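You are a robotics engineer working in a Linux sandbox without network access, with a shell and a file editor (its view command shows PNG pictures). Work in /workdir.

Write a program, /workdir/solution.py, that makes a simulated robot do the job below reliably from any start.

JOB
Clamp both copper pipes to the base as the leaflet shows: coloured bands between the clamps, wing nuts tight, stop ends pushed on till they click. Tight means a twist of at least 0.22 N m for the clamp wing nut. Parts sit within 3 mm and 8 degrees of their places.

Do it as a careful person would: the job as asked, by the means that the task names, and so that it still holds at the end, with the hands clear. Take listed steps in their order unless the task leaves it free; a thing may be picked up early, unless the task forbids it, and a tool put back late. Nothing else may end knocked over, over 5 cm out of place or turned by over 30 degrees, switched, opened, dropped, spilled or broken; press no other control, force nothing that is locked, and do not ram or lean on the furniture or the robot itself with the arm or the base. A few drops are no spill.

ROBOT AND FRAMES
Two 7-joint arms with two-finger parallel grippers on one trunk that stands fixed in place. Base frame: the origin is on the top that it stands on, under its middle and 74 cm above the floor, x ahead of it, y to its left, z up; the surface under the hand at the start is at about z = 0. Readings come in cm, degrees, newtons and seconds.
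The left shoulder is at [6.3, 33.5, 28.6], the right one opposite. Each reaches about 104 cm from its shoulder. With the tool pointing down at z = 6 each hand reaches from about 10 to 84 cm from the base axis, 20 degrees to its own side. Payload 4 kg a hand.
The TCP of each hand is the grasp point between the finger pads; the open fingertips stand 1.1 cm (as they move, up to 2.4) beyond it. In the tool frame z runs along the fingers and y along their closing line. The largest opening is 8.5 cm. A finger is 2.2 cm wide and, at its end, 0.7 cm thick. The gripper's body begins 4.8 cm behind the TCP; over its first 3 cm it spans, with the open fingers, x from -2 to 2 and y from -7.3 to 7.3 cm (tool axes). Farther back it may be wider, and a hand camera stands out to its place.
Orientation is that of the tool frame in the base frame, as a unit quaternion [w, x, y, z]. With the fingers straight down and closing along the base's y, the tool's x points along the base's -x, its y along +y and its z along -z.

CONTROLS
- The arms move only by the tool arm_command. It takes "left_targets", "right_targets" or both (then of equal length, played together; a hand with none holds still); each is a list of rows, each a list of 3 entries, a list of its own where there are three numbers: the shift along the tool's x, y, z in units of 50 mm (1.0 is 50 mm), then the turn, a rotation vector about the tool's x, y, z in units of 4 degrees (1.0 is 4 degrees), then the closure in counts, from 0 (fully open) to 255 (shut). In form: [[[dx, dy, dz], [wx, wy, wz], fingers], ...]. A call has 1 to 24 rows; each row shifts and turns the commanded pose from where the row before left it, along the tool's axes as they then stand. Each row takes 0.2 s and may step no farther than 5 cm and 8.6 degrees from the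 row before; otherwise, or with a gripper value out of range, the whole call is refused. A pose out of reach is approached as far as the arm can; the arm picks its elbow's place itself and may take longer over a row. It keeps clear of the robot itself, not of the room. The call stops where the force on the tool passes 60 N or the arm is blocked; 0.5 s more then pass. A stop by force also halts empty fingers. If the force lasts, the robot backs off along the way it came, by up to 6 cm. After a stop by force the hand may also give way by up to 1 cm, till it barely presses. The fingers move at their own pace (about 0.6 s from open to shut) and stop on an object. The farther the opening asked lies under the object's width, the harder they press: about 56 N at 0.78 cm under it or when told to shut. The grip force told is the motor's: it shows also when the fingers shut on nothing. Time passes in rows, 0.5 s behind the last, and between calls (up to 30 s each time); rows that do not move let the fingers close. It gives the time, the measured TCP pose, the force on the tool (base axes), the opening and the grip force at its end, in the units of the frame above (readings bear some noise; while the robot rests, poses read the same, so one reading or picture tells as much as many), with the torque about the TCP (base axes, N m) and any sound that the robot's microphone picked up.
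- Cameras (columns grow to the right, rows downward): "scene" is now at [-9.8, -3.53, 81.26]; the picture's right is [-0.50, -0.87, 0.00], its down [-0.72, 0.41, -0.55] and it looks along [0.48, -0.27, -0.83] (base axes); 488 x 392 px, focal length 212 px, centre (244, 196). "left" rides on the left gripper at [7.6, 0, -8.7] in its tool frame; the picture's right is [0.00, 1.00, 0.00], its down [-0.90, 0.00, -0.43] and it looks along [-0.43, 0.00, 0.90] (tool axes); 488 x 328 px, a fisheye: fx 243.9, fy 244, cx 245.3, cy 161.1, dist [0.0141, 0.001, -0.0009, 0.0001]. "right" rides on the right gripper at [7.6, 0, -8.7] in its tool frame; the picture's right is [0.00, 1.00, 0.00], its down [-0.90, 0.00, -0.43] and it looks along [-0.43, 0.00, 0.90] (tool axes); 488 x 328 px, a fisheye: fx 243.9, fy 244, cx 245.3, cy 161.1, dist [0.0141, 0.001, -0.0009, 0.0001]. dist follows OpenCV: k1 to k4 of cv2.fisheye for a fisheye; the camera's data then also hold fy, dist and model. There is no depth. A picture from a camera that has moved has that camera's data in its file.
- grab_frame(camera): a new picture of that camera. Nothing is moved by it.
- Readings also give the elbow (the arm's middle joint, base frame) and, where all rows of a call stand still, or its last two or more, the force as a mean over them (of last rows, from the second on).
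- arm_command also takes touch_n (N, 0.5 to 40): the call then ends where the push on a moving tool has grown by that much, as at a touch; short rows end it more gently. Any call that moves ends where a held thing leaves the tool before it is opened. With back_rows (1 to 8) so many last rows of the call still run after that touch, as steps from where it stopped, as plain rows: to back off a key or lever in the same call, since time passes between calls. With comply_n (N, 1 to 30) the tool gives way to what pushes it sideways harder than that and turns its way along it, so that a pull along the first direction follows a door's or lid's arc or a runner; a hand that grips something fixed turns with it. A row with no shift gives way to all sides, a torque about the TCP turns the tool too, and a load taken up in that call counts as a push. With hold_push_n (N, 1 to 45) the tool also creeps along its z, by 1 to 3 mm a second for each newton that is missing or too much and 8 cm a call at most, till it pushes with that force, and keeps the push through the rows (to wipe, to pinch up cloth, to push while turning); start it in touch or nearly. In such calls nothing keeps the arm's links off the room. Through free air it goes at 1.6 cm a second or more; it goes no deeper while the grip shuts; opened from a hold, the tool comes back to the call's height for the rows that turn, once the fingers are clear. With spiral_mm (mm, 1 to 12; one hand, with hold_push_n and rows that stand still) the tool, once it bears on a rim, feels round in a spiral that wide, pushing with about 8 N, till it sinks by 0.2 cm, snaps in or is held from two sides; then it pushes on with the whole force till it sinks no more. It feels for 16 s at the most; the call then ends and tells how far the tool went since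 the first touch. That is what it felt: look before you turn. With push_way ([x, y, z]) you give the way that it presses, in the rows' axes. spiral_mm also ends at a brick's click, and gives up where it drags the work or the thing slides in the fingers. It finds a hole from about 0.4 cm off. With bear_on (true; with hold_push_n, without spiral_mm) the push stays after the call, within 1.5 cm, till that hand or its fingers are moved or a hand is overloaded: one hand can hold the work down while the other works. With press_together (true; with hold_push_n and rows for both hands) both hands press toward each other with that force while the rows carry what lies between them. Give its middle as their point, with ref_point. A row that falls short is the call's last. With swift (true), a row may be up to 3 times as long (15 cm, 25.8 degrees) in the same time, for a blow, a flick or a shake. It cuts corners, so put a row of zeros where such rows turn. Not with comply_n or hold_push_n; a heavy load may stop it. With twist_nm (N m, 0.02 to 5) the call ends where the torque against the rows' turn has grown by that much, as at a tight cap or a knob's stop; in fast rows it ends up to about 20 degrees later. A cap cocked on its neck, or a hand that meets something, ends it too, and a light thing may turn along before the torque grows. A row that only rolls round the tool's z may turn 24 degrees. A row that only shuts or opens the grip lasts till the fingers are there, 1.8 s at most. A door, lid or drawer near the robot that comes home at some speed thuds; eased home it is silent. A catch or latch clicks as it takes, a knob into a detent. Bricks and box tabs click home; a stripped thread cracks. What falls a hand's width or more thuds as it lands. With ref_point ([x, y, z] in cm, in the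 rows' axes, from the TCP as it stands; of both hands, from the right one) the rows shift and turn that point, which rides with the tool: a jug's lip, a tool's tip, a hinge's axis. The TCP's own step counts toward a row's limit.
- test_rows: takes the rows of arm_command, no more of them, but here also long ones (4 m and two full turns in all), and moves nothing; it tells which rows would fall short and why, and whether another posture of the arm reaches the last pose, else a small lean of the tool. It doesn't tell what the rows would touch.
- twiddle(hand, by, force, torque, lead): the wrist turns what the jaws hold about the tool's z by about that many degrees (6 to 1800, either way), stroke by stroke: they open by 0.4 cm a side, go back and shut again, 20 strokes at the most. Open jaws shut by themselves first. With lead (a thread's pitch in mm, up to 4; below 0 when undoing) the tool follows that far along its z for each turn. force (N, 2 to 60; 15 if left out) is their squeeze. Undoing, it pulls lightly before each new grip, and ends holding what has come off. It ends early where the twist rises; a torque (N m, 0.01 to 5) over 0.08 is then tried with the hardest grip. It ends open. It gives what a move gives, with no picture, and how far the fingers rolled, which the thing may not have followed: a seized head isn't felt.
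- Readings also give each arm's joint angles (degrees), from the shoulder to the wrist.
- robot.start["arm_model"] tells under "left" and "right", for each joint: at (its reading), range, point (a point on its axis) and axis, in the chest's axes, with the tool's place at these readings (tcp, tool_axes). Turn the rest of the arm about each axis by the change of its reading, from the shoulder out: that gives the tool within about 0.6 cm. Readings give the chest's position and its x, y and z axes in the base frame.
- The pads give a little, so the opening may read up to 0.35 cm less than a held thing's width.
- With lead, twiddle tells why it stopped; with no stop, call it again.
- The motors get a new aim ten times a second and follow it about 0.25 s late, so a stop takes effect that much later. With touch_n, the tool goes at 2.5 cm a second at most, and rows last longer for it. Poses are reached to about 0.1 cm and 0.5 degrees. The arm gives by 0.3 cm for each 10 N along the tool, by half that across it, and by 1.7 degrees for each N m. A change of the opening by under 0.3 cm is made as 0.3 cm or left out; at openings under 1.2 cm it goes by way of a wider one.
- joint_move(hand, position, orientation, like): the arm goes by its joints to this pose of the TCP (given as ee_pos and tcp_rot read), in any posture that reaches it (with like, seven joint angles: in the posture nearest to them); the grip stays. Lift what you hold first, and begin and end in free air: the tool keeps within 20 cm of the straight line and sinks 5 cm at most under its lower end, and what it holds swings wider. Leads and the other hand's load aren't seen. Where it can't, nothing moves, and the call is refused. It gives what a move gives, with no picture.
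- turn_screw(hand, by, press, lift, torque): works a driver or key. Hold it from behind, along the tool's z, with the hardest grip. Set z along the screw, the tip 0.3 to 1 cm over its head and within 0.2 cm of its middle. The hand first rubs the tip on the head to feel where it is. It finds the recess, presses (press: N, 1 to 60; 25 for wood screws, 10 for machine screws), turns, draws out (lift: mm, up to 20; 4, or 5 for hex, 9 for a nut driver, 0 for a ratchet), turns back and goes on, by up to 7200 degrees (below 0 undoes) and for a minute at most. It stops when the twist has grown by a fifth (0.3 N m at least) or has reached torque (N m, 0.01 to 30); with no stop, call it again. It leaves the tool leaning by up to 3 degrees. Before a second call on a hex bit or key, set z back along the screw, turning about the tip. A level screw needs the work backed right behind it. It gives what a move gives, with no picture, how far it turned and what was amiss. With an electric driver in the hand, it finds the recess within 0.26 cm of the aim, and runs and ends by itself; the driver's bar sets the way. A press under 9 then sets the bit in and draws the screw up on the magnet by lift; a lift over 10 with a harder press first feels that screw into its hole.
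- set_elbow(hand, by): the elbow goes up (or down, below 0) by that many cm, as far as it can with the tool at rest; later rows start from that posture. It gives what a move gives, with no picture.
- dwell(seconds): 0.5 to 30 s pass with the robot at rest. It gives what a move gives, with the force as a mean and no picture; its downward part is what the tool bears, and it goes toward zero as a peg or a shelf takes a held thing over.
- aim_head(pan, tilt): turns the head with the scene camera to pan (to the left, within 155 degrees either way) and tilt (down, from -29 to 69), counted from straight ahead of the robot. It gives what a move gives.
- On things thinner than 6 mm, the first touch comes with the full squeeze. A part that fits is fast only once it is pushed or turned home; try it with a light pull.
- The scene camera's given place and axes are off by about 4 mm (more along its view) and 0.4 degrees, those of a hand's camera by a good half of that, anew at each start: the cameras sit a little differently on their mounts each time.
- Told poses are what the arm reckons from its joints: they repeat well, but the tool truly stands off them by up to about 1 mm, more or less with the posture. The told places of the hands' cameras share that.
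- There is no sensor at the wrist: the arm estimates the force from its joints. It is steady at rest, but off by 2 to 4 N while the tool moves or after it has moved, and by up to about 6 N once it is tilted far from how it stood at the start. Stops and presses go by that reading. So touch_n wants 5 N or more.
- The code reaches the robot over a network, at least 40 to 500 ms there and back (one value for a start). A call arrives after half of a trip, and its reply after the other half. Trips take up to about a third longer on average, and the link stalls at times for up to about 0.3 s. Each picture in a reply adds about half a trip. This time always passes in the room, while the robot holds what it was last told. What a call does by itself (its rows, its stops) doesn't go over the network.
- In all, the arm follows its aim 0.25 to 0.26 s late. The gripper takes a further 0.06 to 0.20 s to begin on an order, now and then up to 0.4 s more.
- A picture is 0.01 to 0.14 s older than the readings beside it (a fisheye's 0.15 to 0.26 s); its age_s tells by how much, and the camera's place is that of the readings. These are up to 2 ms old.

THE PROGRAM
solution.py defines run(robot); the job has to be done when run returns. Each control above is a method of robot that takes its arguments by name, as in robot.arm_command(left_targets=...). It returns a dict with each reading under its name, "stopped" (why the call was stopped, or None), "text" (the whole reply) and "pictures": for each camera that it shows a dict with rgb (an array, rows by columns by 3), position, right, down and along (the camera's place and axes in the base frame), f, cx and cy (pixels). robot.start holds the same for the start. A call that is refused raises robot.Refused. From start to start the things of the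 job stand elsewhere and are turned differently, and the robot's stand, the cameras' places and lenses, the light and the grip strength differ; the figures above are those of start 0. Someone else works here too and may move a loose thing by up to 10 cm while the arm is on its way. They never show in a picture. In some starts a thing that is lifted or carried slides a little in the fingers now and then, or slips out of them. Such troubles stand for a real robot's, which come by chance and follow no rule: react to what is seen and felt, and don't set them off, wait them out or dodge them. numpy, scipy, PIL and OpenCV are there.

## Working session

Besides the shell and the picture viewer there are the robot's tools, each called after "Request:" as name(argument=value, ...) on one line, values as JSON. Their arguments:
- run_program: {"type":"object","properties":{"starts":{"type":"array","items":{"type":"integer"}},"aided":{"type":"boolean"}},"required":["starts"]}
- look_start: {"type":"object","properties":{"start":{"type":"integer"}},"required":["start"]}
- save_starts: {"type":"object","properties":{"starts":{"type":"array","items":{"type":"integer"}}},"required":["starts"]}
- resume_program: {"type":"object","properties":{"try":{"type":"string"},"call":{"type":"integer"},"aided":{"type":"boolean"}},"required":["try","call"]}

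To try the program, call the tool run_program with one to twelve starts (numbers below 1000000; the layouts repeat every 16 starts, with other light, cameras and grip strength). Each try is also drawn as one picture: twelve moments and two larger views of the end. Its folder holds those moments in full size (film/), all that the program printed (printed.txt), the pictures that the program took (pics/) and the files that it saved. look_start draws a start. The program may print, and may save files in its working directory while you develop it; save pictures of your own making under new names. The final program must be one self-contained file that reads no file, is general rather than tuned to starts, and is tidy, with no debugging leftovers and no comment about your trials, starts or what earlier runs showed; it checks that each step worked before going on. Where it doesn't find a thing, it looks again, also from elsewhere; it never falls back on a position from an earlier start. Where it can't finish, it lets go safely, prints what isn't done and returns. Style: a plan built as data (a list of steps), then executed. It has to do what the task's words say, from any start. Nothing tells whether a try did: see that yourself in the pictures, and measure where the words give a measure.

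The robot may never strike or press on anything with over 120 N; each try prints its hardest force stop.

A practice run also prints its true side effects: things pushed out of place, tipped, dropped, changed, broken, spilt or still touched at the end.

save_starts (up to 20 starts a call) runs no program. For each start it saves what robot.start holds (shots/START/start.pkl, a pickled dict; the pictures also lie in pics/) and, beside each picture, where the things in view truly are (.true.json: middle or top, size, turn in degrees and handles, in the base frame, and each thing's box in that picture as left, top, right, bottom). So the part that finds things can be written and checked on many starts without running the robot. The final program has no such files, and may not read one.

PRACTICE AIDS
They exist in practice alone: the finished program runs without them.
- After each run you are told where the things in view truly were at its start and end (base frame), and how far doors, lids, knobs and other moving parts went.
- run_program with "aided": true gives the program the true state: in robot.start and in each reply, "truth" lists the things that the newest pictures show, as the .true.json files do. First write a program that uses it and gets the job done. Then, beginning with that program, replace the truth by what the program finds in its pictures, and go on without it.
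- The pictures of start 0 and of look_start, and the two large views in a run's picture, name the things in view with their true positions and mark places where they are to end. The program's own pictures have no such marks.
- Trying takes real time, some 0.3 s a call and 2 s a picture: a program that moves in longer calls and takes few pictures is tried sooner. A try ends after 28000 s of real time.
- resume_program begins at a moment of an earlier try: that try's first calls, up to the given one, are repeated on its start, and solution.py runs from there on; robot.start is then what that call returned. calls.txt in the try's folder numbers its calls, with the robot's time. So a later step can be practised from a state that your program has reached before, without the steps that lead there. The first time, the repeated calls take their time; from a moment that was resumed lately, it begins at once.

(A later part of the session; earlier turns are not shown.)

```bash
cd /workdir; cat src/h_job.py
```

```text
# ---------------------------------------------------------------- the job

NUT_START, NUT_HOME, NUT_GRIP_Z, PITCH = 5.5, 4.7, 5.15, 0.125
TIGHT = 0.36
CAP_HOME, CAP_DEPTH = 15.6, 2.2


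@dataclass(eq=False)
class Step:
    """A step of the plan. A part goes to one of `places` from the offset `entry`, both in the base's frame."""
    text: str
    action: object
    kind: Kind = None
    places: list = ()
    entry: np.ndarray = None
    roll: float = 0.0

    def way(self, tool, at, base):
        """The tool's poses high over the entry, at the entry and at the place."""
        shift = pose(base[:3, :3] @ self.entry)
        return [overhead(shift @ tool, self.kind, shift @ at), shift @ tool, tool]

    def penalty(self, arm, tools, base):
        """The camera should be on the base's side. A stop end goes on from the arm's own side, as the other has to brace."""
        inward = base[:3, :3] @ unit(-self.places[0][:3, 3] * Y)
        if self.kind is CAP and inward[1] * arm.side > 0:
            return np.inf
        return 25 * (1 - tools[:, :3, 0] @ inward)


class Job(Handler):
    """The actions of the plan's steps."""

    def prepare(self, step):
        self.look_around()

    def clear_site(self, step):
        """Move loose parts out from where the pipes and the hands have to go."""
        for _ in range(8):
            in_the_way = [part for part in self.bench.loose if part.score > SURE and self.bench.within(part.corners, SITE).any()]
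            if not in_the_way:
                return
            move = self.take(in_the_way[0])
            self.set_down(move.arm, [move.end], [move.rest])
        raise Mishap('parts keep lying in the way')

    def fetch(self, step):
        """Take a part so that it can be fitted, if need be by way of the table. Returns the arm and the place."""
        part = self.choose(step)
        for _ in range(5):
            move = self.take(part, step)
            if move.rest is None:
                return move.arm, inv(self.bench.base) @ move.end
            self.measure_held(move.arm, move.arm.look())
            part = self.set_down(move.arm, [move.end], [move.rest])
        raise Mishap(f'the {step.kind.name} cannot be brought to lie as needed')

    def fitted_at(self, kind, place):
        return min((part for part in self.bench.fitted if part.kind is kind), key=lambda part: length(part.centre - place[:3, 3]))

    def pipe_of(self, step):
        return self.fitted_at(RED_PIPE if step.places[0][0, 3] < 0 else BLUE_PIPE, step.places[0])

    def measure_fitted(self, view, part, others=()):
        """Find a part of the assembly near where it should be; tells whether it was."""
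        bench, long = self.bench, part.kind in PIPES
        ranges = [(0.45, 0.15), (2.4 if long or part.kind is CAP else 0.45, 0.15), FIXED, FIXED, FIXED, (2, 1) if long else (16, 4)]
        frame, support = track(view, part.kind.shape, bench.base @ part.pose, ranges, (0.2, 0.2, 0.1, 0.3, 0.3, 2),
                               [*others, *bench.assembly(but=part)], bench.base)
        if support > 0.6:
            part.pose = inv(bench.base) @ frame
        return support > 0.6

    def aim(self, arm, step, place):
        """Look at the held part and its place. Returns the way by which it gets there."""
        bench, view = self.bench, arm.look()
        self.measure_held(arm, view)
        held = [(arm.held.kind.shape, view.tool @ arm.held.pose)]
        if step.kind is CAP:
            pipe = self.pipe_of(step)
            if not self.measure_fitted(view, pipe, held):
                raise Mishap("the pipe's end is not seen where it was")
            place = pipe.pose @ pose(X * CAP_HOME)
        else:
            bench.measure_base(view, held)
        return step.way(bench.base @ place @ inv(arm.held.pose), bench.base @ place, bench.base)

    def line_up(self, arm, step, place):
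        """Bring the held part to the entry of its place. Returns the tool's poses there and at the place."""
        at = self.bench.base @ place
        self.go(arm, [step.way(at @ inv(arm.held.pose), at, self.bench.base)], roll=step.roll)
        over, entry, tool = self.aim(arm, step, place)
        arm.move(over)
        for _ in range(4):
            arm.settle(entry)
            _, entry, tool = self.aim(arm, step, place)
            if np.less(apart(arm.tool, entry), (0.25, 3)).all():
                arm.settle(entry)
                return entry, tool
        raise Mishap(f'the {step.kind.name} does not keep still in the fingers')

    def feel_in(self, arm, step, place, short, force=7):
        """Push the held part gently toward its place, till it is within `short` of it. Returns the tool's pose at the place."""
        for _ in range(4):
            entry, tool = self.line_up(arm, step, place)
            way = unit(tool[:3, 3] - entry[:3, 3])
            arm.touch(pose(0.6 * way) @ tool, force)
            if (tool - arm.tool)[:3, 3] @ way > short:
                arm.play([(0 * X, 0 * X)], hold_push_n=10, spiral_mm=3, push_way=(way @ tool[:3, :3]).tolist())
            if (tool - arm.tool)[:3, 3] @ way < short + 0.15:
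                return tool
            arm.move(pose(way * ((entry - arm.tool)[:3, 3] @ way)) @ arm.tool)
        raise Mishap(f'the {step.kind.name} does not go to its place')

    def put_on(self, step):
        """Fit a shell, plate or pipe, and see that it sits right."""
        arm, place = self.fetch(step)
        for _ in range(3):
            self.feel_in(arm, step, place, 0.25)
            self.let_go(arm, min(8.5, arm.grasp.width + (0.6 if step.kind in PIPES else 1.0)))
            part, view = Part(step.kind, place), arm.look()
            self.bench.measure_base(view, [(step.kind.shape, self.bench.base @ place)])
            if not self.measure_fitted(view, part):
                raise Mishap(f'the {step.kind.name} is not seen at its place')
            allowed = (0.35, 0.2 if step.kind in PIPES else 0.35, 0.45)
            if (np.abs(part.centre - place[:3, 3]) < allowed).all() and apart(part.pose, place)[1] < 6:
                self.bench.fitted.append(part)
                return
            self.grab(arm, part, self.bench.base @ part.pose, arm.grasp)
        raise Mishap(f'the {step.kind.name} does not stay at its place')

    # ---- wing nuts

    def start_nut(self, step):
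        """Set a nut on its stud and turn it till the thread holds it against a light pull."""
        arm, place = self.fetch(step)
        for _ in range(4):
            self.feel_in(arm, step, place, 0.35, force=6)
            level = arm.tool[2, 3]
            arm.play([(0.15 * Z, 0 * X)])
            arm.roll(step.roll, 12, PITCH * step.roll / 360)
            arm.play([(-0.15 * Z, 0 * X)] * 3 + [(0 * X, 0 * X)] * 2)
            if arm.tool[2, 3] < level + 0.08:
                arm.play([(0.25 * Z, 0 * X)])
                self.bench.fitted.append(Part(NUT, inv(self.bench.base) @ arm.tool @ arm.held.pose))
                self.let_go(arm, 5.2)
                return
            arm.move(raised(arm.tool, 4))
        raise Mishap('the wing nut does not catch its thread')

    def tighten(self, step):
        """Turn a nut down by half turns, the fingers beside its wings, till it is tight."""
        bench, nut = self.bench, self.fitted_at(NUT, step.places[0])

        def tools():
            wings = turn_of(bench.base @ nut.pose)[2]
            hub = bench.base @ pose((*step.places[0][:2, 3], NUT_GRIP_Z + tip_reach(0)))
            return [pose(hub[:3, 3], Z * (wings + side)) @ DOWN for side in (90, -90)]

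        ways = [[raised(tool, 7), tool] for tool in tools()]
        arm = self.handiest(ways)
        arm.grip(5.2)
        side = self.go(arm, ways)
        bench.measure_base(arm.look())
        arm.settle(raised(tools()[side], 2))
        if arm.touch(tools()[side], 10):
            raise Mishap('the fingers met something on their way to the wing nut')
        arm.settle(tools()[side])
        stroke = np.clip(90 - arm.chain.spin * arm.joints[6], 10, 220)
        for _ in range(20):
            free = arm.twist()
            arm.grip(0)
            if arm.opening < 1.2:
                bench.fitted.remove(nut)
                raise Mishap('the wing nut is not on its stud')
            before = arm.tool
            across = arm.opening > 2.2
            tight = not across and arm.roll(stroke, 9, twist_nm=0.45).get('stopped') and self.draw_up(arm, free)
            nut.pose = nut.pose @ turned(z=-turn_of(inv(before) @ arm.tool)[2])
            arm.grip(5.2)
            if tight:
                nut.pose[2, 3] = NUT_HOME
                self.let_go(arm, 5.2)
                return
            arm.roll(-90 if across else -180, 18)
            stroke = np.clip(90 - arm.chain.spin * arm.joints[6], 10, 220)
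        raise Mishap('the wing nut does not get tight')

    def draw_up(self, arm, free):
        """Turn on in small steps till the twist, read at rest, shows the nut tight. Tells whether it did."""
        for _ in range(8):
            if abs(arm.twist() - free) > TIGHT:
                return True
            arm.roll(7, 4)
        return False

    # ---- stop ends

    def brace(self, arm, pipe):
        """Stand an arm's fingertips against the pipe's brass end. Returns the step that takes them off again."""
        end = self.bench.base @ pipe.pose @ pose((-BRASS_END - 1.1, 0, -1.1))
        back = pose(-0.9 * end[:3, 0])
        tools = [end @ turned(y=lean) @ DOWN @ turned(z=half_turn) @ pose(Z * -tip_reach(0))
                 for lean in (0, -12) for half_turn in (0, 180)]
        arm.grip(0.8)
        tool = tools[self.go(arm, [[raised(back @ tool, 8), tool] for tool in tools], bias=np.repeat((0, 20), 2))]
        if arm.touch(back @ tool, 10) or not arm.touch(inv(back) @ tool, 6, pace=0.15):
            raise Mishap("the bracing fingers do not meet the pipe's end where they should")
        arm.move(pose(0.25 * end[:3, 0]) @ arm.tool)

    def shove(self, arm, way, limit):
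        """Push along `way` till a click is heard or the force reaches the limit, then ease off. Tells whether it clicked."""
        start, sent, self.link.heard = arm.tool, 0.0, ''
        rest, step = arm.read('wrist_force'), 0.2 * way @ start[:3, :3]
        while sent < 7 and not self.link.heard and (rest - arm.read('wrist_force')) @ way < limit:
            arm.play([(step, 0 * X)] * 2 + [(0 * X, 0 * X)] * 2)
            sent += 0.4
        slack = sent - (arm.tool - start)[:3, 3] @ way
        arm.play([(step * -slack, 0 * X)] * 5)
        return 'snap' in self.link.heard or 'click' in self.link.heard

    def push_on(self, step):
        """Set a stop end on its pipe and push it home, while the other hand braces the pipe."""
        arm, place = self.fetch(step)
        pipe, helper = self.pipe_of(step), self.other(arm)
        self.feel_in(arm, step, place, CAP_DEPTH - 0.3, force=8)
        self.brace(helper, pipe)
        way = -(self.bench.base @ pipe.pose)[:3, 0]
        clicked = self.shove(arm, way, 42)
        helper.move(pose(2 * way) @ helper.tool, pace=0.5)
        helper.move(raised(helper.tool, 8))
        cap = Part(CAP, inv(self.bench.base) @ arm.tool @ arm.held.pose, float(clicked))
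        self.let_go(arm, 4.4)
        self.bench.fitted.append(cap)
        self.park(helper)

    def stand_clear(self, step):
        for arm in self.arms:
            self.park(arm)


def make_plan():
    """The leaflet's steps, in their order."""
    def on_studs(text, action, kind, height, turns, half_height, roll=0.0):
        entry = Z * (STUD_TOP + 0.6 + half_height - height)
        return [Step(f'{text} on stud {number}', action, kind, [pose((0, y, height)) @ turn for turn in turns], entry, roll)
                for number, y in ((1, -STUD_Y), (2, STUD_Y))]

    across = turned(z=90)
    pipes = [(RED_PIPE, pose((-GROOVE_X, 0, PIPE_Z), Z * 90)), (BLUE_PIPE, pose((GROOVE_X, 0, PIPE_Z), Z * -90))]
    nuts = on_studs('start a wing nut', Job.start_nut, NUT, NUT_START, [turned(z=45 * i) for i in range(4)], 0, 240)
    return [
        Step('find the base and the parts', Job.prepare),
        *on_studs('put a lower shell', Job.put_on, SHELL, 1.7, [across], 0.9),
        Step('clear the way for the pipes', Job.clear_site),
        *[Step(f'lay the {kind.name} in the shells', Job.put_on, kind, [place], 2 * Z) for kind, place in pipes],
        *on_studs('put an upper shell', Job.put_on, SHELL, 3.55, [across @ DOWN], 0.9),
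        *on_studs('put a cover plate', Job.put_on, PLATE, 4.25, [across], 0.5),
        *[step for nut in nuts for step in (nut, Step(nut.text.replace('start a', 'tighten the'), Job.tighten, NUT, nut.places))],
        Step('clear the way for the stop ends', Job.clear_site),
        *[Step(f'push a stop end onto the {kind.name}', Job.push_on, CAP, [place @ pose(X * CAP_HOME)], place[:3, 0] * (CAP_DEPTH + 0.7))
          for kind, place in pipes],
        Step('take the hands away', Job.stand_clear),
    ]


def run(robot):
    job, plan = Job(robot), make_plan()
    for number, step in enumerate(plan):
        for _ in range(6):
            try:
                step.action(job, step)
                break
            except (Mishap, robot.Refused) as mishap:
                print(f'{step.text}: {mishap}')
                job.recover()
        else:
            print('Not done:', '; '.join(step.text for step in plan[number:]))
            return
    print('Done.')
```

```bash
cd /workdir; cat src/f_bench.py src/g_handle.py
```

```text
# ---------------------------------------------------------------- what is known of the bench

FIXED = (0, 1)
SITE = np.array([5.0, 21.5])
SURE = 0.62


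class Bench:
    """The base with the parts fitted to it (posed in its frame) and the loose parts.

    `bare` maps where the table was seen free, `field` where it is sure to be: among the things that lay on it.
    """

    def __init__(self):
        self.base = None
        self.fitted = []
        self.loose = []
        self.bare = np.zeros(MAP.shape[:2], bool)
        self.field = np.zeros(MAP.shape[:2], bool)
        self.fixtures = [box(np.eye(4), (-300, -300, -50), (300, 300, 0)), box(np.eye(4), (-4, -3, 6), (8, 3, 12.5)),
                         box(pose((-1, 0, 10), (0, -7, 0)), (-3.5, -3.5, 0), (3.5, 3.5, 80))]
        self.fixtures += [box(pose((*centre, 0), Z * angle), (-r, -r / 2, 0), (r, r / 2, height + 2))
                          for r, centre, height in COLUMNS for angle in (0, 45, 90, 135)]

    def assembly(self, but=None):
        """The base and what is on it, as (shape, pose)."""
        return [(BASE_SHAPE, self.base)] + [(part.kind.shape, self.base @ part.pose) for part in self.fitted if part is not but]

    def in_stock(self, kind):
        return [part for part in self.loose if part.kind is kind and part.score > SURE]

    def within(self, points, half_size):
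        """Whether the points lie over a rectangle about the base's middle."""
        return (np.abs(apply(inv(self.base), points)[..., :2]) < half_size).all(-1)

    def bulky(self):
        taken = ~self.bare
        if self.base is not None:
            taken &= ~self.within(MAP, (7.5, 11.5))
        return ndimage.binary_opening(taken, np.ones((7, 7)))

    def boxes(self, but=None, assembly=True):
        def around(part, frame):
            return box(frame @ part.pose, part.kind.shape.low - 0.2, part.kind.shape.high + 0.2)

        boxes = self.fixtures + [around(part, np.eye(4)) for part in self.loose if part is not but and part.score > SURE]
        if assembly and self.base is not None:
            boxes += [box(self.base, (-5.9, -10.1, 0), (5.9, 10.1, BASE_TOP))]
            boxes += [box(self.base, (-0.5, y - 0.5, 0), (0.5, y + 0.5, STUD_TOP)) for y in (-STUD_Y, STUD_Y)]
            boxes += [around(part, self.base) for part in self.fitted]
        return boxes

    def note_fixtures(self):
        """Add the pipes' holders and the leaflet, which leans back behind the base, to what is kept clear of."""
        self.fixtures += [box(levelled(part.pose), (-5.5, -2.4, 0), (10, 2.4, 1.1))
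                          for part in self.loose if part.kind in PIPES and part.score > SURE]
        things = [Part(BASE, self.base)] + [part for part in self.loose if part.score > 0.8]
        self.field = Delaunay(np.vstack([part.corners[:, :2] for part in things])).find_simplex(MAP[..., :2]) >= 0
        x, y = self.base[:2, 3]
        behind = self.bulky() & (MAP[..., 0] > x + 10) & (np.abs(MAP[..., 1] - y) < 11)
        columns = np.flatnonzero(behind.any(0))
        if len(columns) > 10:
            edge = MAP[behind.argmax(0)[columns], columns]
            slope, front = np.polyfit(edge[:, 1] - y, edge[:, 0], 1)
            foot = pose((front - 1, y, 0), Z * -np.degrees(np.arctan(slope)))
            self.fixtures.append(box(foot @ turned(y=35), (0, -33, 0), (20, 33, 34)))

    def notice(self, view, near, within):
        """Bring the map, and the list of loose parts within a distance of a place, up to date from a view."""
        finder = Finder(view, [(TRUNK_SHAPE, np.eye(4))] + self.assembly())

        def look_up(image, points):
            pixels = np.clip(np.round(view.project(points)).astype(int), 0, view.size - 1)
            return image[pixels[..., 1], pixels[..., 0]]

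        wood = finder.seen & ~grown(finder.tones != WOOD, 1)
        self.bare |= look_up(wood, MAP) & (length(MAP - view.camera[:3, 3]) < 1.8 * view.camera[2, 3])
        self.loose = [part for part in self.loose if length(part.centre[:2] - near[:2]) > within
                      or look_up(wood, (part.corners + part.corners.mean(0)) / 2).mean() < 0.8]
        found = finder.parts(LOOSE_KINDS, near, within)
        for part in found:
            rivals = [old for old in self.loose if length(old.corners.mean(0)[:2] - part.corners.mean(0)[:2]) < 2.4]
            if all(part.score > old.score - 0.05 for old in rivals):
                self.loose = [old for old in self.loose if old not in rivals] + [part]
        return found

    def measure_base(self, view, others=()):
        others = [*others, *self.assembly()[1:]]
        spread = (0.3, 0.3, 0.1, 0.4, 0.4, 2)
        near = [(0.6, 0.15)] * 2 + [FIXED] * 3 + [(3, 1)]
        wide = [(12, 0.6)] * 2 + [FIXED] * 3 + [(24, 4)]
        level = levelled(self.base)
        base, support = track(view, BASE_SHAPE, level, near, spread, others)
        if support < 0.7:
            base = track(view, BASE_SHAPE, level, wide, spread, others)[0]
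            base, support = track(view, BASE_SHAPE, base, near, spread, others)
        if support < 0.7:
            raise Mishap('the base is not seen where it was')
        self.base = base

    def free_spots(self, part, shoulder):
        """Places on the bare table, clear of the job's site and handy for an arm, the best first."""
        taken = (~self.bare & (length(MAP - part.centre) > 4)) | self.within(MAP, SITE + (2, 1))
        for other in self.loose:
            if other is not part:
                taken[cell_of(np.array(other.spheres()))] = True
        room = ndimage.distance_transform_edt(~taken)
        size = length(part.corners - part.centre).max()
        cost = (np.abs(length(MAP[..., :2] - shoulder[:2]) - 42) + 0.2 * length(MAP - self.base[:3, 3])
                - 3 * np.minimum(room, size + 7))
        cost[(room < size + 3) | ~self.field] = np.inf
        spots = []
        while len(spots) < 2 and np.isfinite(cost.min()):
            spots.append(MAP[np.unravel_index(cost.argmin(), cost.shape)])
            cost[length(MAP - spots[-1]) < 12] = np.inf
        return spots


# ---------------------------------------------------------------- fetching and carrying parts

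FACING_BACK = turned(x=180)
CARRY_HEIGHT = 10.0


@dataclass
class Move:
    """One pick and place: the part's pose as it is taken, and as it is let go.

    `rest` is the pose that it then comes to on the table, or None if it goes to its place on the base.
    """
    arm: Arm
    grasp: Grasp
    start: np.ndarray
    posture: np.ndarray
    end: np.ndarray
    rest: np.ndarray = None


def gape(width):
    """The opening with which a thing of this width is approached and left."""
    return min(8.5, width + 1.4)


def viewpoint(tool):
    """Where the hand looks at a part from before it takes it."""
    return tool @ pose((1.5, 0, -8))


def overhead(tool, kind, frame):
    """The tool's pose when the part that it holds at `frame` has been lifted to the height for carrying."""
    return raised(tool, CARRY_HEIGHT - apply(frame, kind.shape.corners)[:, 2].min())


class Handler:
    """Moves the arms about the bench, finds parts and brings them to where they can be fitted."""

    def __init__(self, robot):
        self.link = Link(robot)
        self.arms = [Arm(self.link, name) for name in ('left', 'right')]
        self.bench = Bench()
        self.missing = []
        self.parking = {}
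        for arm in self.arms:
            tool = pose((28, 62 * arm.side, 30)) @ FACING_BACK
            postures = arm.chain.postures(tool[None])[0]
            self.parking[arm] = tool, postures[np.abs(postures[:, (2, 4)]).sum(1).argmin()]

    def other(self, arm):
        return self.arms[1 - self.arms.index(arm)]

    def room(self, arm, parked=False, **choice):
        """The arm's room, with the other arm as it stands or as it will when parked."""
        other = self.other(arm)
        centres, radii = other.chain.spheres(self.parking[other][1] if parked else other.joints, 8.5)
        return Room(self.bench.boxes(**choice), self.bench.bulky(), (centres[0], radii))

    def park(self, arm):
        if length(arm.tool[:3, 3] - self.parking[arm][0][:3, 3]) > 3:
            arm.travel(*self.parking[arm], self.room(arm))

    def go(self, arm, ways, opening=None, roll=0.0, bias=0.0):
        """Travel to the beginning of the easiest of the ways; returns its index."""
        costs, postures = arm.ease(ways, self.room(arm, assembly=False), [opening or arm.opening], roll)
        best = np.argmin(costs + bias)
        if np.isinf(costs[best]):
            raise Mishap(f'a place is out of reach of the {arm.name} arm')
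        arm.travel(ways[best][0], postures[best], self.room(arm))
        return best

    def handiest(self, ways):
        """The arm that does best on these ways, with the other one parked."""
        arm = min(self.arms, key=lambda arm: arm.ease(ways, self.room(arm, True, assembly=False), [8.5])[0].min()
                  + 0.5 * length(ways[0][0][:3, 3] - arm.chain.points[1]))
        self.park(self.other(arm))
        return arm

    # ---- looking

    def survey(self, arm, round_):
        """Views of one arm's half of the bench; each round takes them from elsewhere."""
        self.park(self.other(arm))
        arm.grip(8.5)
        stations = ((22, 60), (27, 36), (25, 12), (45, 12), (45, 36), (42, 60))
        shift, height, heading = (((0, 0), 30, 0), ((5, -10), 22, 90), ((2, 8), 24, -90))[round_]
        for x, y in np.add(stations, shift):
            try:
                self.go(arm, [[pose((x, y * arm.side, height), Z * heading * arm.side) @ FACING_BACK]])
            except Mishap:
                continue
            yield arm.look()

    def take_in(self, view):
        return self.bench.notice(view, view.on_level(view.centre - (0, 50), 0), 0.75 * view.camera[2, 3])

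    def calibrate(self, arm):
        """Find how the hand's camera sits, from views of the base between which only the wrist rolls."""
        self.park(self.other(arm))
        self.go(arm, [[pose(self.bench.base[:3, 3] + 15 * Z) @ FACING_BACK]])
        tool, posture, views = arm.tool, arm.joints, []
        for roll in np.array([110, 0, -110]) * (1 if posture[6] > 0 else -1):
            arm.swing(tool @ turned(z=arm.chain.spin * (roll - posture[6])), np.r_[posture[:6], roll])
            views.append(arm.look())
        self.bench.measure_base(views[1])
        base = self.bench.base
        for reaches in ((10, 7, 4), (3, 2, 1.5), (1.5, 1.5)):
            base = levelled(base)
            outlines = [Outline(view, BASE_SHAPE, base) for view in views]
            change = fit(outlines, base, (1, 1, 0, 0.5, 0.5, 3, 0.3, 0.3, 1, 0.5, 0.5, 0.1), reaches=reaches)
            base, mount = nudged(base, change), inv(views[0].told) @ views[0].camera @ pose(change[6:9], change[9:])
            for view in views:
                view.camera = view.told @ mount
        if min(outline.support(base) for outline in outlines) < 0.7:
            raise Mishap('the views of the base do not agree')
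        arm.mount, self.bench.base = mount, base

    def look_around(self):
        """Find the base, set the cameras right by it and list the loose parts."""
        for round_ in range(3):
            views = [(arm, view) for arm in self.arms for view in self.survey(arm, round_)]
            bases = [base for _, view in views for base in Finder(view).parts([BASE], view.camera[:3, 3], 45)]
            if any(base.score > 0.75 for base in bases):
                break
        else:
            raise Mishap('the base is not to be found')
        self.bench = Bench()
        self.bench.base = max(bases, key=lambda base: base.score).pose
        for arm in self.arms[::-1]:
            self.calibrate(arm)
        for arm, view in views:
            view.camera = view.told @ arm.mount
            self.take_in(view)
        self.bench.note_fixtures()

    def views_of(self, place):
        """Views of a place on the table from three sides."""
        for heading in (0, 120, -120):
            ways = [[pose((*place[:2], 20), Z * (heading + change)) @ FACING_BACK @ turned(y=lean) @ pose(X * -3)]
                    for change in (0, 30, -30) for lean in (0, 25, -25)]
            try:
                arm = self.handiest(ways)
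                arm.grip(8.5)
                self.go(arm, ways)
            except Mishap:
                continue
            yield arm.look()

    def search(self, kind, views):
        """Take in the views till one more part of this kind is known. Tells whether one is."""
        known = len(self.bench.in_stock(kind))
        for view in views:
            self.take_in(view)
            if len(self.bench.in_stock(kind)) > known:
                return True
        return False

    # ---- planning

    def holds(self, kind, frames, way, but, step=None):
        """Cost and posture of holding a part at each of the frames, by arm and grasp.

        `way` makes the tool's poses from its pose at the part and the part's.
        """
        costs = np.full((len(frames), 2, len(kind.grasps)), np.inf)
        postures = np.zeros(costs.shape + (7,))
        rooms = [self.room(arm, True, but=but, assembly=step is None) for arm in self.arms]
        for width in {grasp.width for grasp in kind.grasps}:
            pairs = [(f, g) for f, frame in enumerate(frames) for g, grasp in enumerate(kind.grasps)
                     if grasp.width == width and (frame @ grasp.tool)[2, 2] < (-0.8 if step else -0.55)
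                     and (grasp.final or not step)]
            if not pairs:
                continue
            tools = np.array([frames[f] @ kind.grasps[g].tool for f, g in pairs])
            ways = [way(tool, frames[f]) for tool, (f, _) in zip(tools, pairs)]
            f, g = np.transpose(pairs)
            for a, (arm, room) in enumerate(zip(self.arms, rooms)):
                cost, postures[f, a, g] = arm.ease(ways, room, (width, gape(width)), step.roll if step else 0)
                costs[f, a, g] = cost + 0.5 * length(tools[:, :3, 3] - arm.chain.points[1])
                if step:
                    costs[f, a, g] += step.penalty(arm, tools, self.bench.base)
        return costs, postures

    def plan(self, part, step=None, staged=True):
        """The first move that brings the part toward the step's place (without a step: to a free spot), and its cost."""
        kind = part.kind

        def taking(frames):
            frames = [frame @ symmetry for frame in frames for symmetry in kind.symmetries]
            costs, postures = self.holds(kind, frames, lambda tool, at: [viewpoint(tool), tool, overhead(tool, kind, at)], part)
            return (costs + [grasp.penalty for grasp in kind.grasps]).reshape(-1, len(kind.symmetries), *costs.shape[1:]), postures

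        def first_move(ends, rests, remaining):
            total = start[0][:, None] + remaining[None]
            s, e, a, g = np.unravel_index(total.argmin(), total.shape)
            return Move(self.arms[a], kind.grasps[g], part.pose @ kind.symmetries[s], postures[s, a, g], ends[e], rests[e]), total.min()

        start, postures = taking([part.pose])
        if np.isinf(start.min()):
            return None, np.inf
        places, placing = [], np.zeros((0,) + start.shape[2:])
        best = None, np.inf
        if step:
            places = [self.bench.base @ place for place in step.places]
            placing = self.holds(kind, places, lambda tool, at: step.way(tool, at, self.bench.base), part, step)[0]
            best = first_move(places, [None] * len(places), placing)
            if best[1] < 300 or not staged:
                return best

        stances = [(rest, rest) for rest in (kind.rests if step else [part.nearest_rest()])] + list(kind.tipping)
        arms = sorted(self.arms, key=lambda arm: start[0, :, self.arms.index(arm)].min())
        spots = [self.bench.free_spots(part, arm.chain.points[1]) for arm in arms]
        for spot in [spot for pair in itertools.zip_longest(*spots) for spot in pair if spot is not None]:
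            stages = [(pose(spot, Z * heading) @ stance, pose(spot, Z * heading) @ rest)
                      for heading in range(0, 360, 45) for stance, rest in stances]
            ends, rests = zip(*stages)
            leaving = self.holds(kind, ends, lambda tool, at: [overhead(tool, kind, at), tool], part)[0] + 150
            remaining = leaving
            if step:
                retaking, remaining = taking(rests)[0].min(1), leaving + np.inf
                for _ in range(3):
                    onward = np.concatenate([placing, remaining]).min(0)
                    remaining = leaving + (retaking + onward).min((1, 2), keepdims=True)
            best = min(best, first_move(ends, rests, remaining), key=lambda pair: pair[1])
            if np.isfinite(best[1]):
                break
        return best

    def choose(self, step):
        """The loose part that is best for the step. Looks for what has gone missing first."""
        bench, kind = self.bench, step.kind
        while self.missing:
            part = self.missing.pop()
            self.search(part.kind, self.views_of(part.centre))
        if not bench.in_stock(kind):
            doubtful = sorted((part for part in bench.loose if part.kind is kind), key=lambda part: -part.score)[:3]
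            views = [self.views_of(part.centre) for part in doubtful] + [self.survey(arm, i) for i in range(3) for arm in self.arms]
            if not self.search(kind, itertools.chain(*views)):
                raise Mishap(f'no {kind.name} is to be found')
        up = (bench.base @ step.places[0])[2, :3]

        def cost(part):
            direct = self.plan(part, step, staged=False)[1]
            return (min(direct, 400 + 100 * length(part.pose[2, :3] - up)) + 2000 * max(0, 0.75 - part.score)
                    - 60 * bench.within(part.corners, SITE).any())

        parts = bench.in_stock(kind)
        return min(parts, key=cost) if len(parts) > 1 else parts[0]

    # ---- moving parts

    def inspect(self, arm, part):
        """Look at a part from close by; returns it as it is now."""
        bench, view = self.bench, arm.look()
        bench.loose = [other for other in bench.loose if other is not part]
        found = [new for new in bench.notice(view, part.centre, 14) if new.kind is part.kind and new.score > SURE - 0.1]
        if not found:
            self.missing.append(part)
            raise Mishap(f'the {part.kind.name} is not where it was')
        part = min(found, key=lambda new: length(new.centre - part.centre))
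        bench.loose = [other for other in bench.loose if length(other.centre - part.centre) > 1.5] + [part]
        return part

    def take(self, part, step=None):
        """Take a loose part and lift it. Returns the move for which it was taken."""
        looked_from = None
        for _ in range(6):
            move, cost = self.plan(part, step)
            if np.isinf(cost):
                ways = [[pose(part.centre + 13 * Z, Z * heading) @ turned(y=lean) @ DOWN]
                        for heading in range(0, 360, 45) for lean in (0, 25)]
                if looked_from is not None:
                    part.score = min(part.score, SURE + 0.01)
                    raise Mishap(f'the {part.kind.name} cannot be taken as it lies')
                arm = self.handiest(ways)
                self.go(arm, ways)
            else:
                arm, tool = move.arm, move.start @ move.grasp.tool
                self.park(self.other(arm))
                arm.grip(gape(move.grasp.width))
                arm.travel(viewpoint(tool), move.posture, self.room(arm))
                if looked_from is not None and np.less(apart(looked_from, viewpoint(tool)), (2, 15)).all():
                    self.grab(arm, part, move.start, move.grasp)
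                    return move
            looked_from, part = arm.tool, self.inspect(arm, part)
        raise Mishap(f'the {part.kind.name} looks different each time')

    def grab(self, arm, part, frame, grasp):
        tool = frame @ grasp.tool
        arm.move(tool @ pose(Z * -3.5))
        if arm.touch(tool, 12, pace=0.5):
            raise Mishap(f'the fingers met something on their way to the {part.kind.name}')
        arm.settle(tool, 0.07)
        arm.grip(grasp.width - 0.9)
        if not -0.45 < arm.opening - grasp.width < 0.25:
            raise Mishap(f'the fingers did not close on the {part.kind.name} as they should')
        arm.held, arm.grasp, arm.lost = Part(part.kind, inv(arm.tool) @ frame), grasp, False
        self.bench.loose = [other for other in self.bench.loose if other is not part]
        arm.move(overhead(tool, part.kind, frame))

    def measure_held(self, arm, view):
        """Find how the part sits in the fingers now."""
        held = arm.held
        slide = 2.4 if held.kind.shape.high[0] > 8 else 1.0
        ranges = [(slide, 0.12), FIXED, (1.0, 0.12), FIXED, (20, 4), FIXED]
        frame, support = track(view, held.kind.shape, view.tool @ held.pose, ranges, (0.2, 0.1, 0.2, 1, 3, 1), axes=view.tool)
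        if support < 0.5:
            raise Mishap(f'the {held.kind.name} is not seen in the fingers as it should be')
        held.pose = inv(view.tool) @ frame

    def set_down(self, arm, ends, rests):
        """Put the held part on the table at the easiest of these poses."""
        kind, width = arm.held.kind, arm.grasp.width
        tools = [end @ inv(arm.held.pose) for end in ends]
        best = self.go(arm, [[overhead(tool, kind, end), raised(tool, 0.5)] for tool, end in zip(tools, ends)], gape(width))
        arm.move(raised(tools[best], 2))
        if not arm.touch(raised(tools[best], -0.8), 6, pace=0.25):
            self.bench.field &= length(MAP - ends[best][:3, 3]) > 10
            raise Mishap(f'there is nothing under the {kind.name} to put it on')
        self.let_go(arm, gape(width))
        self.bench.loose.append(Part(kind, rests[best], 0.7))
        return self.bench.loose[-1]

    def let_go(self, arm, opening):
        arm.held = None
        arm.grip(opening)
        arm.move(raised(arm.tool, 8))

    def recover(self):
        """After a mishap: put down what is still held, open the hands and lift them clear."""
        for arm in self.arms:
            if arm.held and (arm.lost or arm.opening < arm.grasp.width - 0.6):
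                self.missing.append(Part(arm.held.kind, arm.tool @ arm.held.pose))
                arm.held = None
            try:
                if not arm.held and arm.tool[2, 3] < 12:
                    arm.grip(min(8.5, arm.opening + 1.2))
                arm.touch(raised(arm.tool, max(0.1, 14 - arm.tool[2, 3])), 25, pace=0.5)
                if arm.held:
                    part = Part(arm.held.kind, arm.tool @ arm.held.pose)
                    rest = part.nearest_rest()
                    ends = [pose(spot, Z * heading) @ rest for spot in self.bench.free_spots(part, arm.chain.points[1])
                            for heading in range(0, 360, 30)]
                    if ends:
                        self.set_down(arm, ends, ends)
            except Mishap:
                pass
            if arm.held:
                arm.touch(raised(arm.tool, -arm.tool[2, 3]), 6)
                self.let_go(arm, gape(arm.grasp.width))
```

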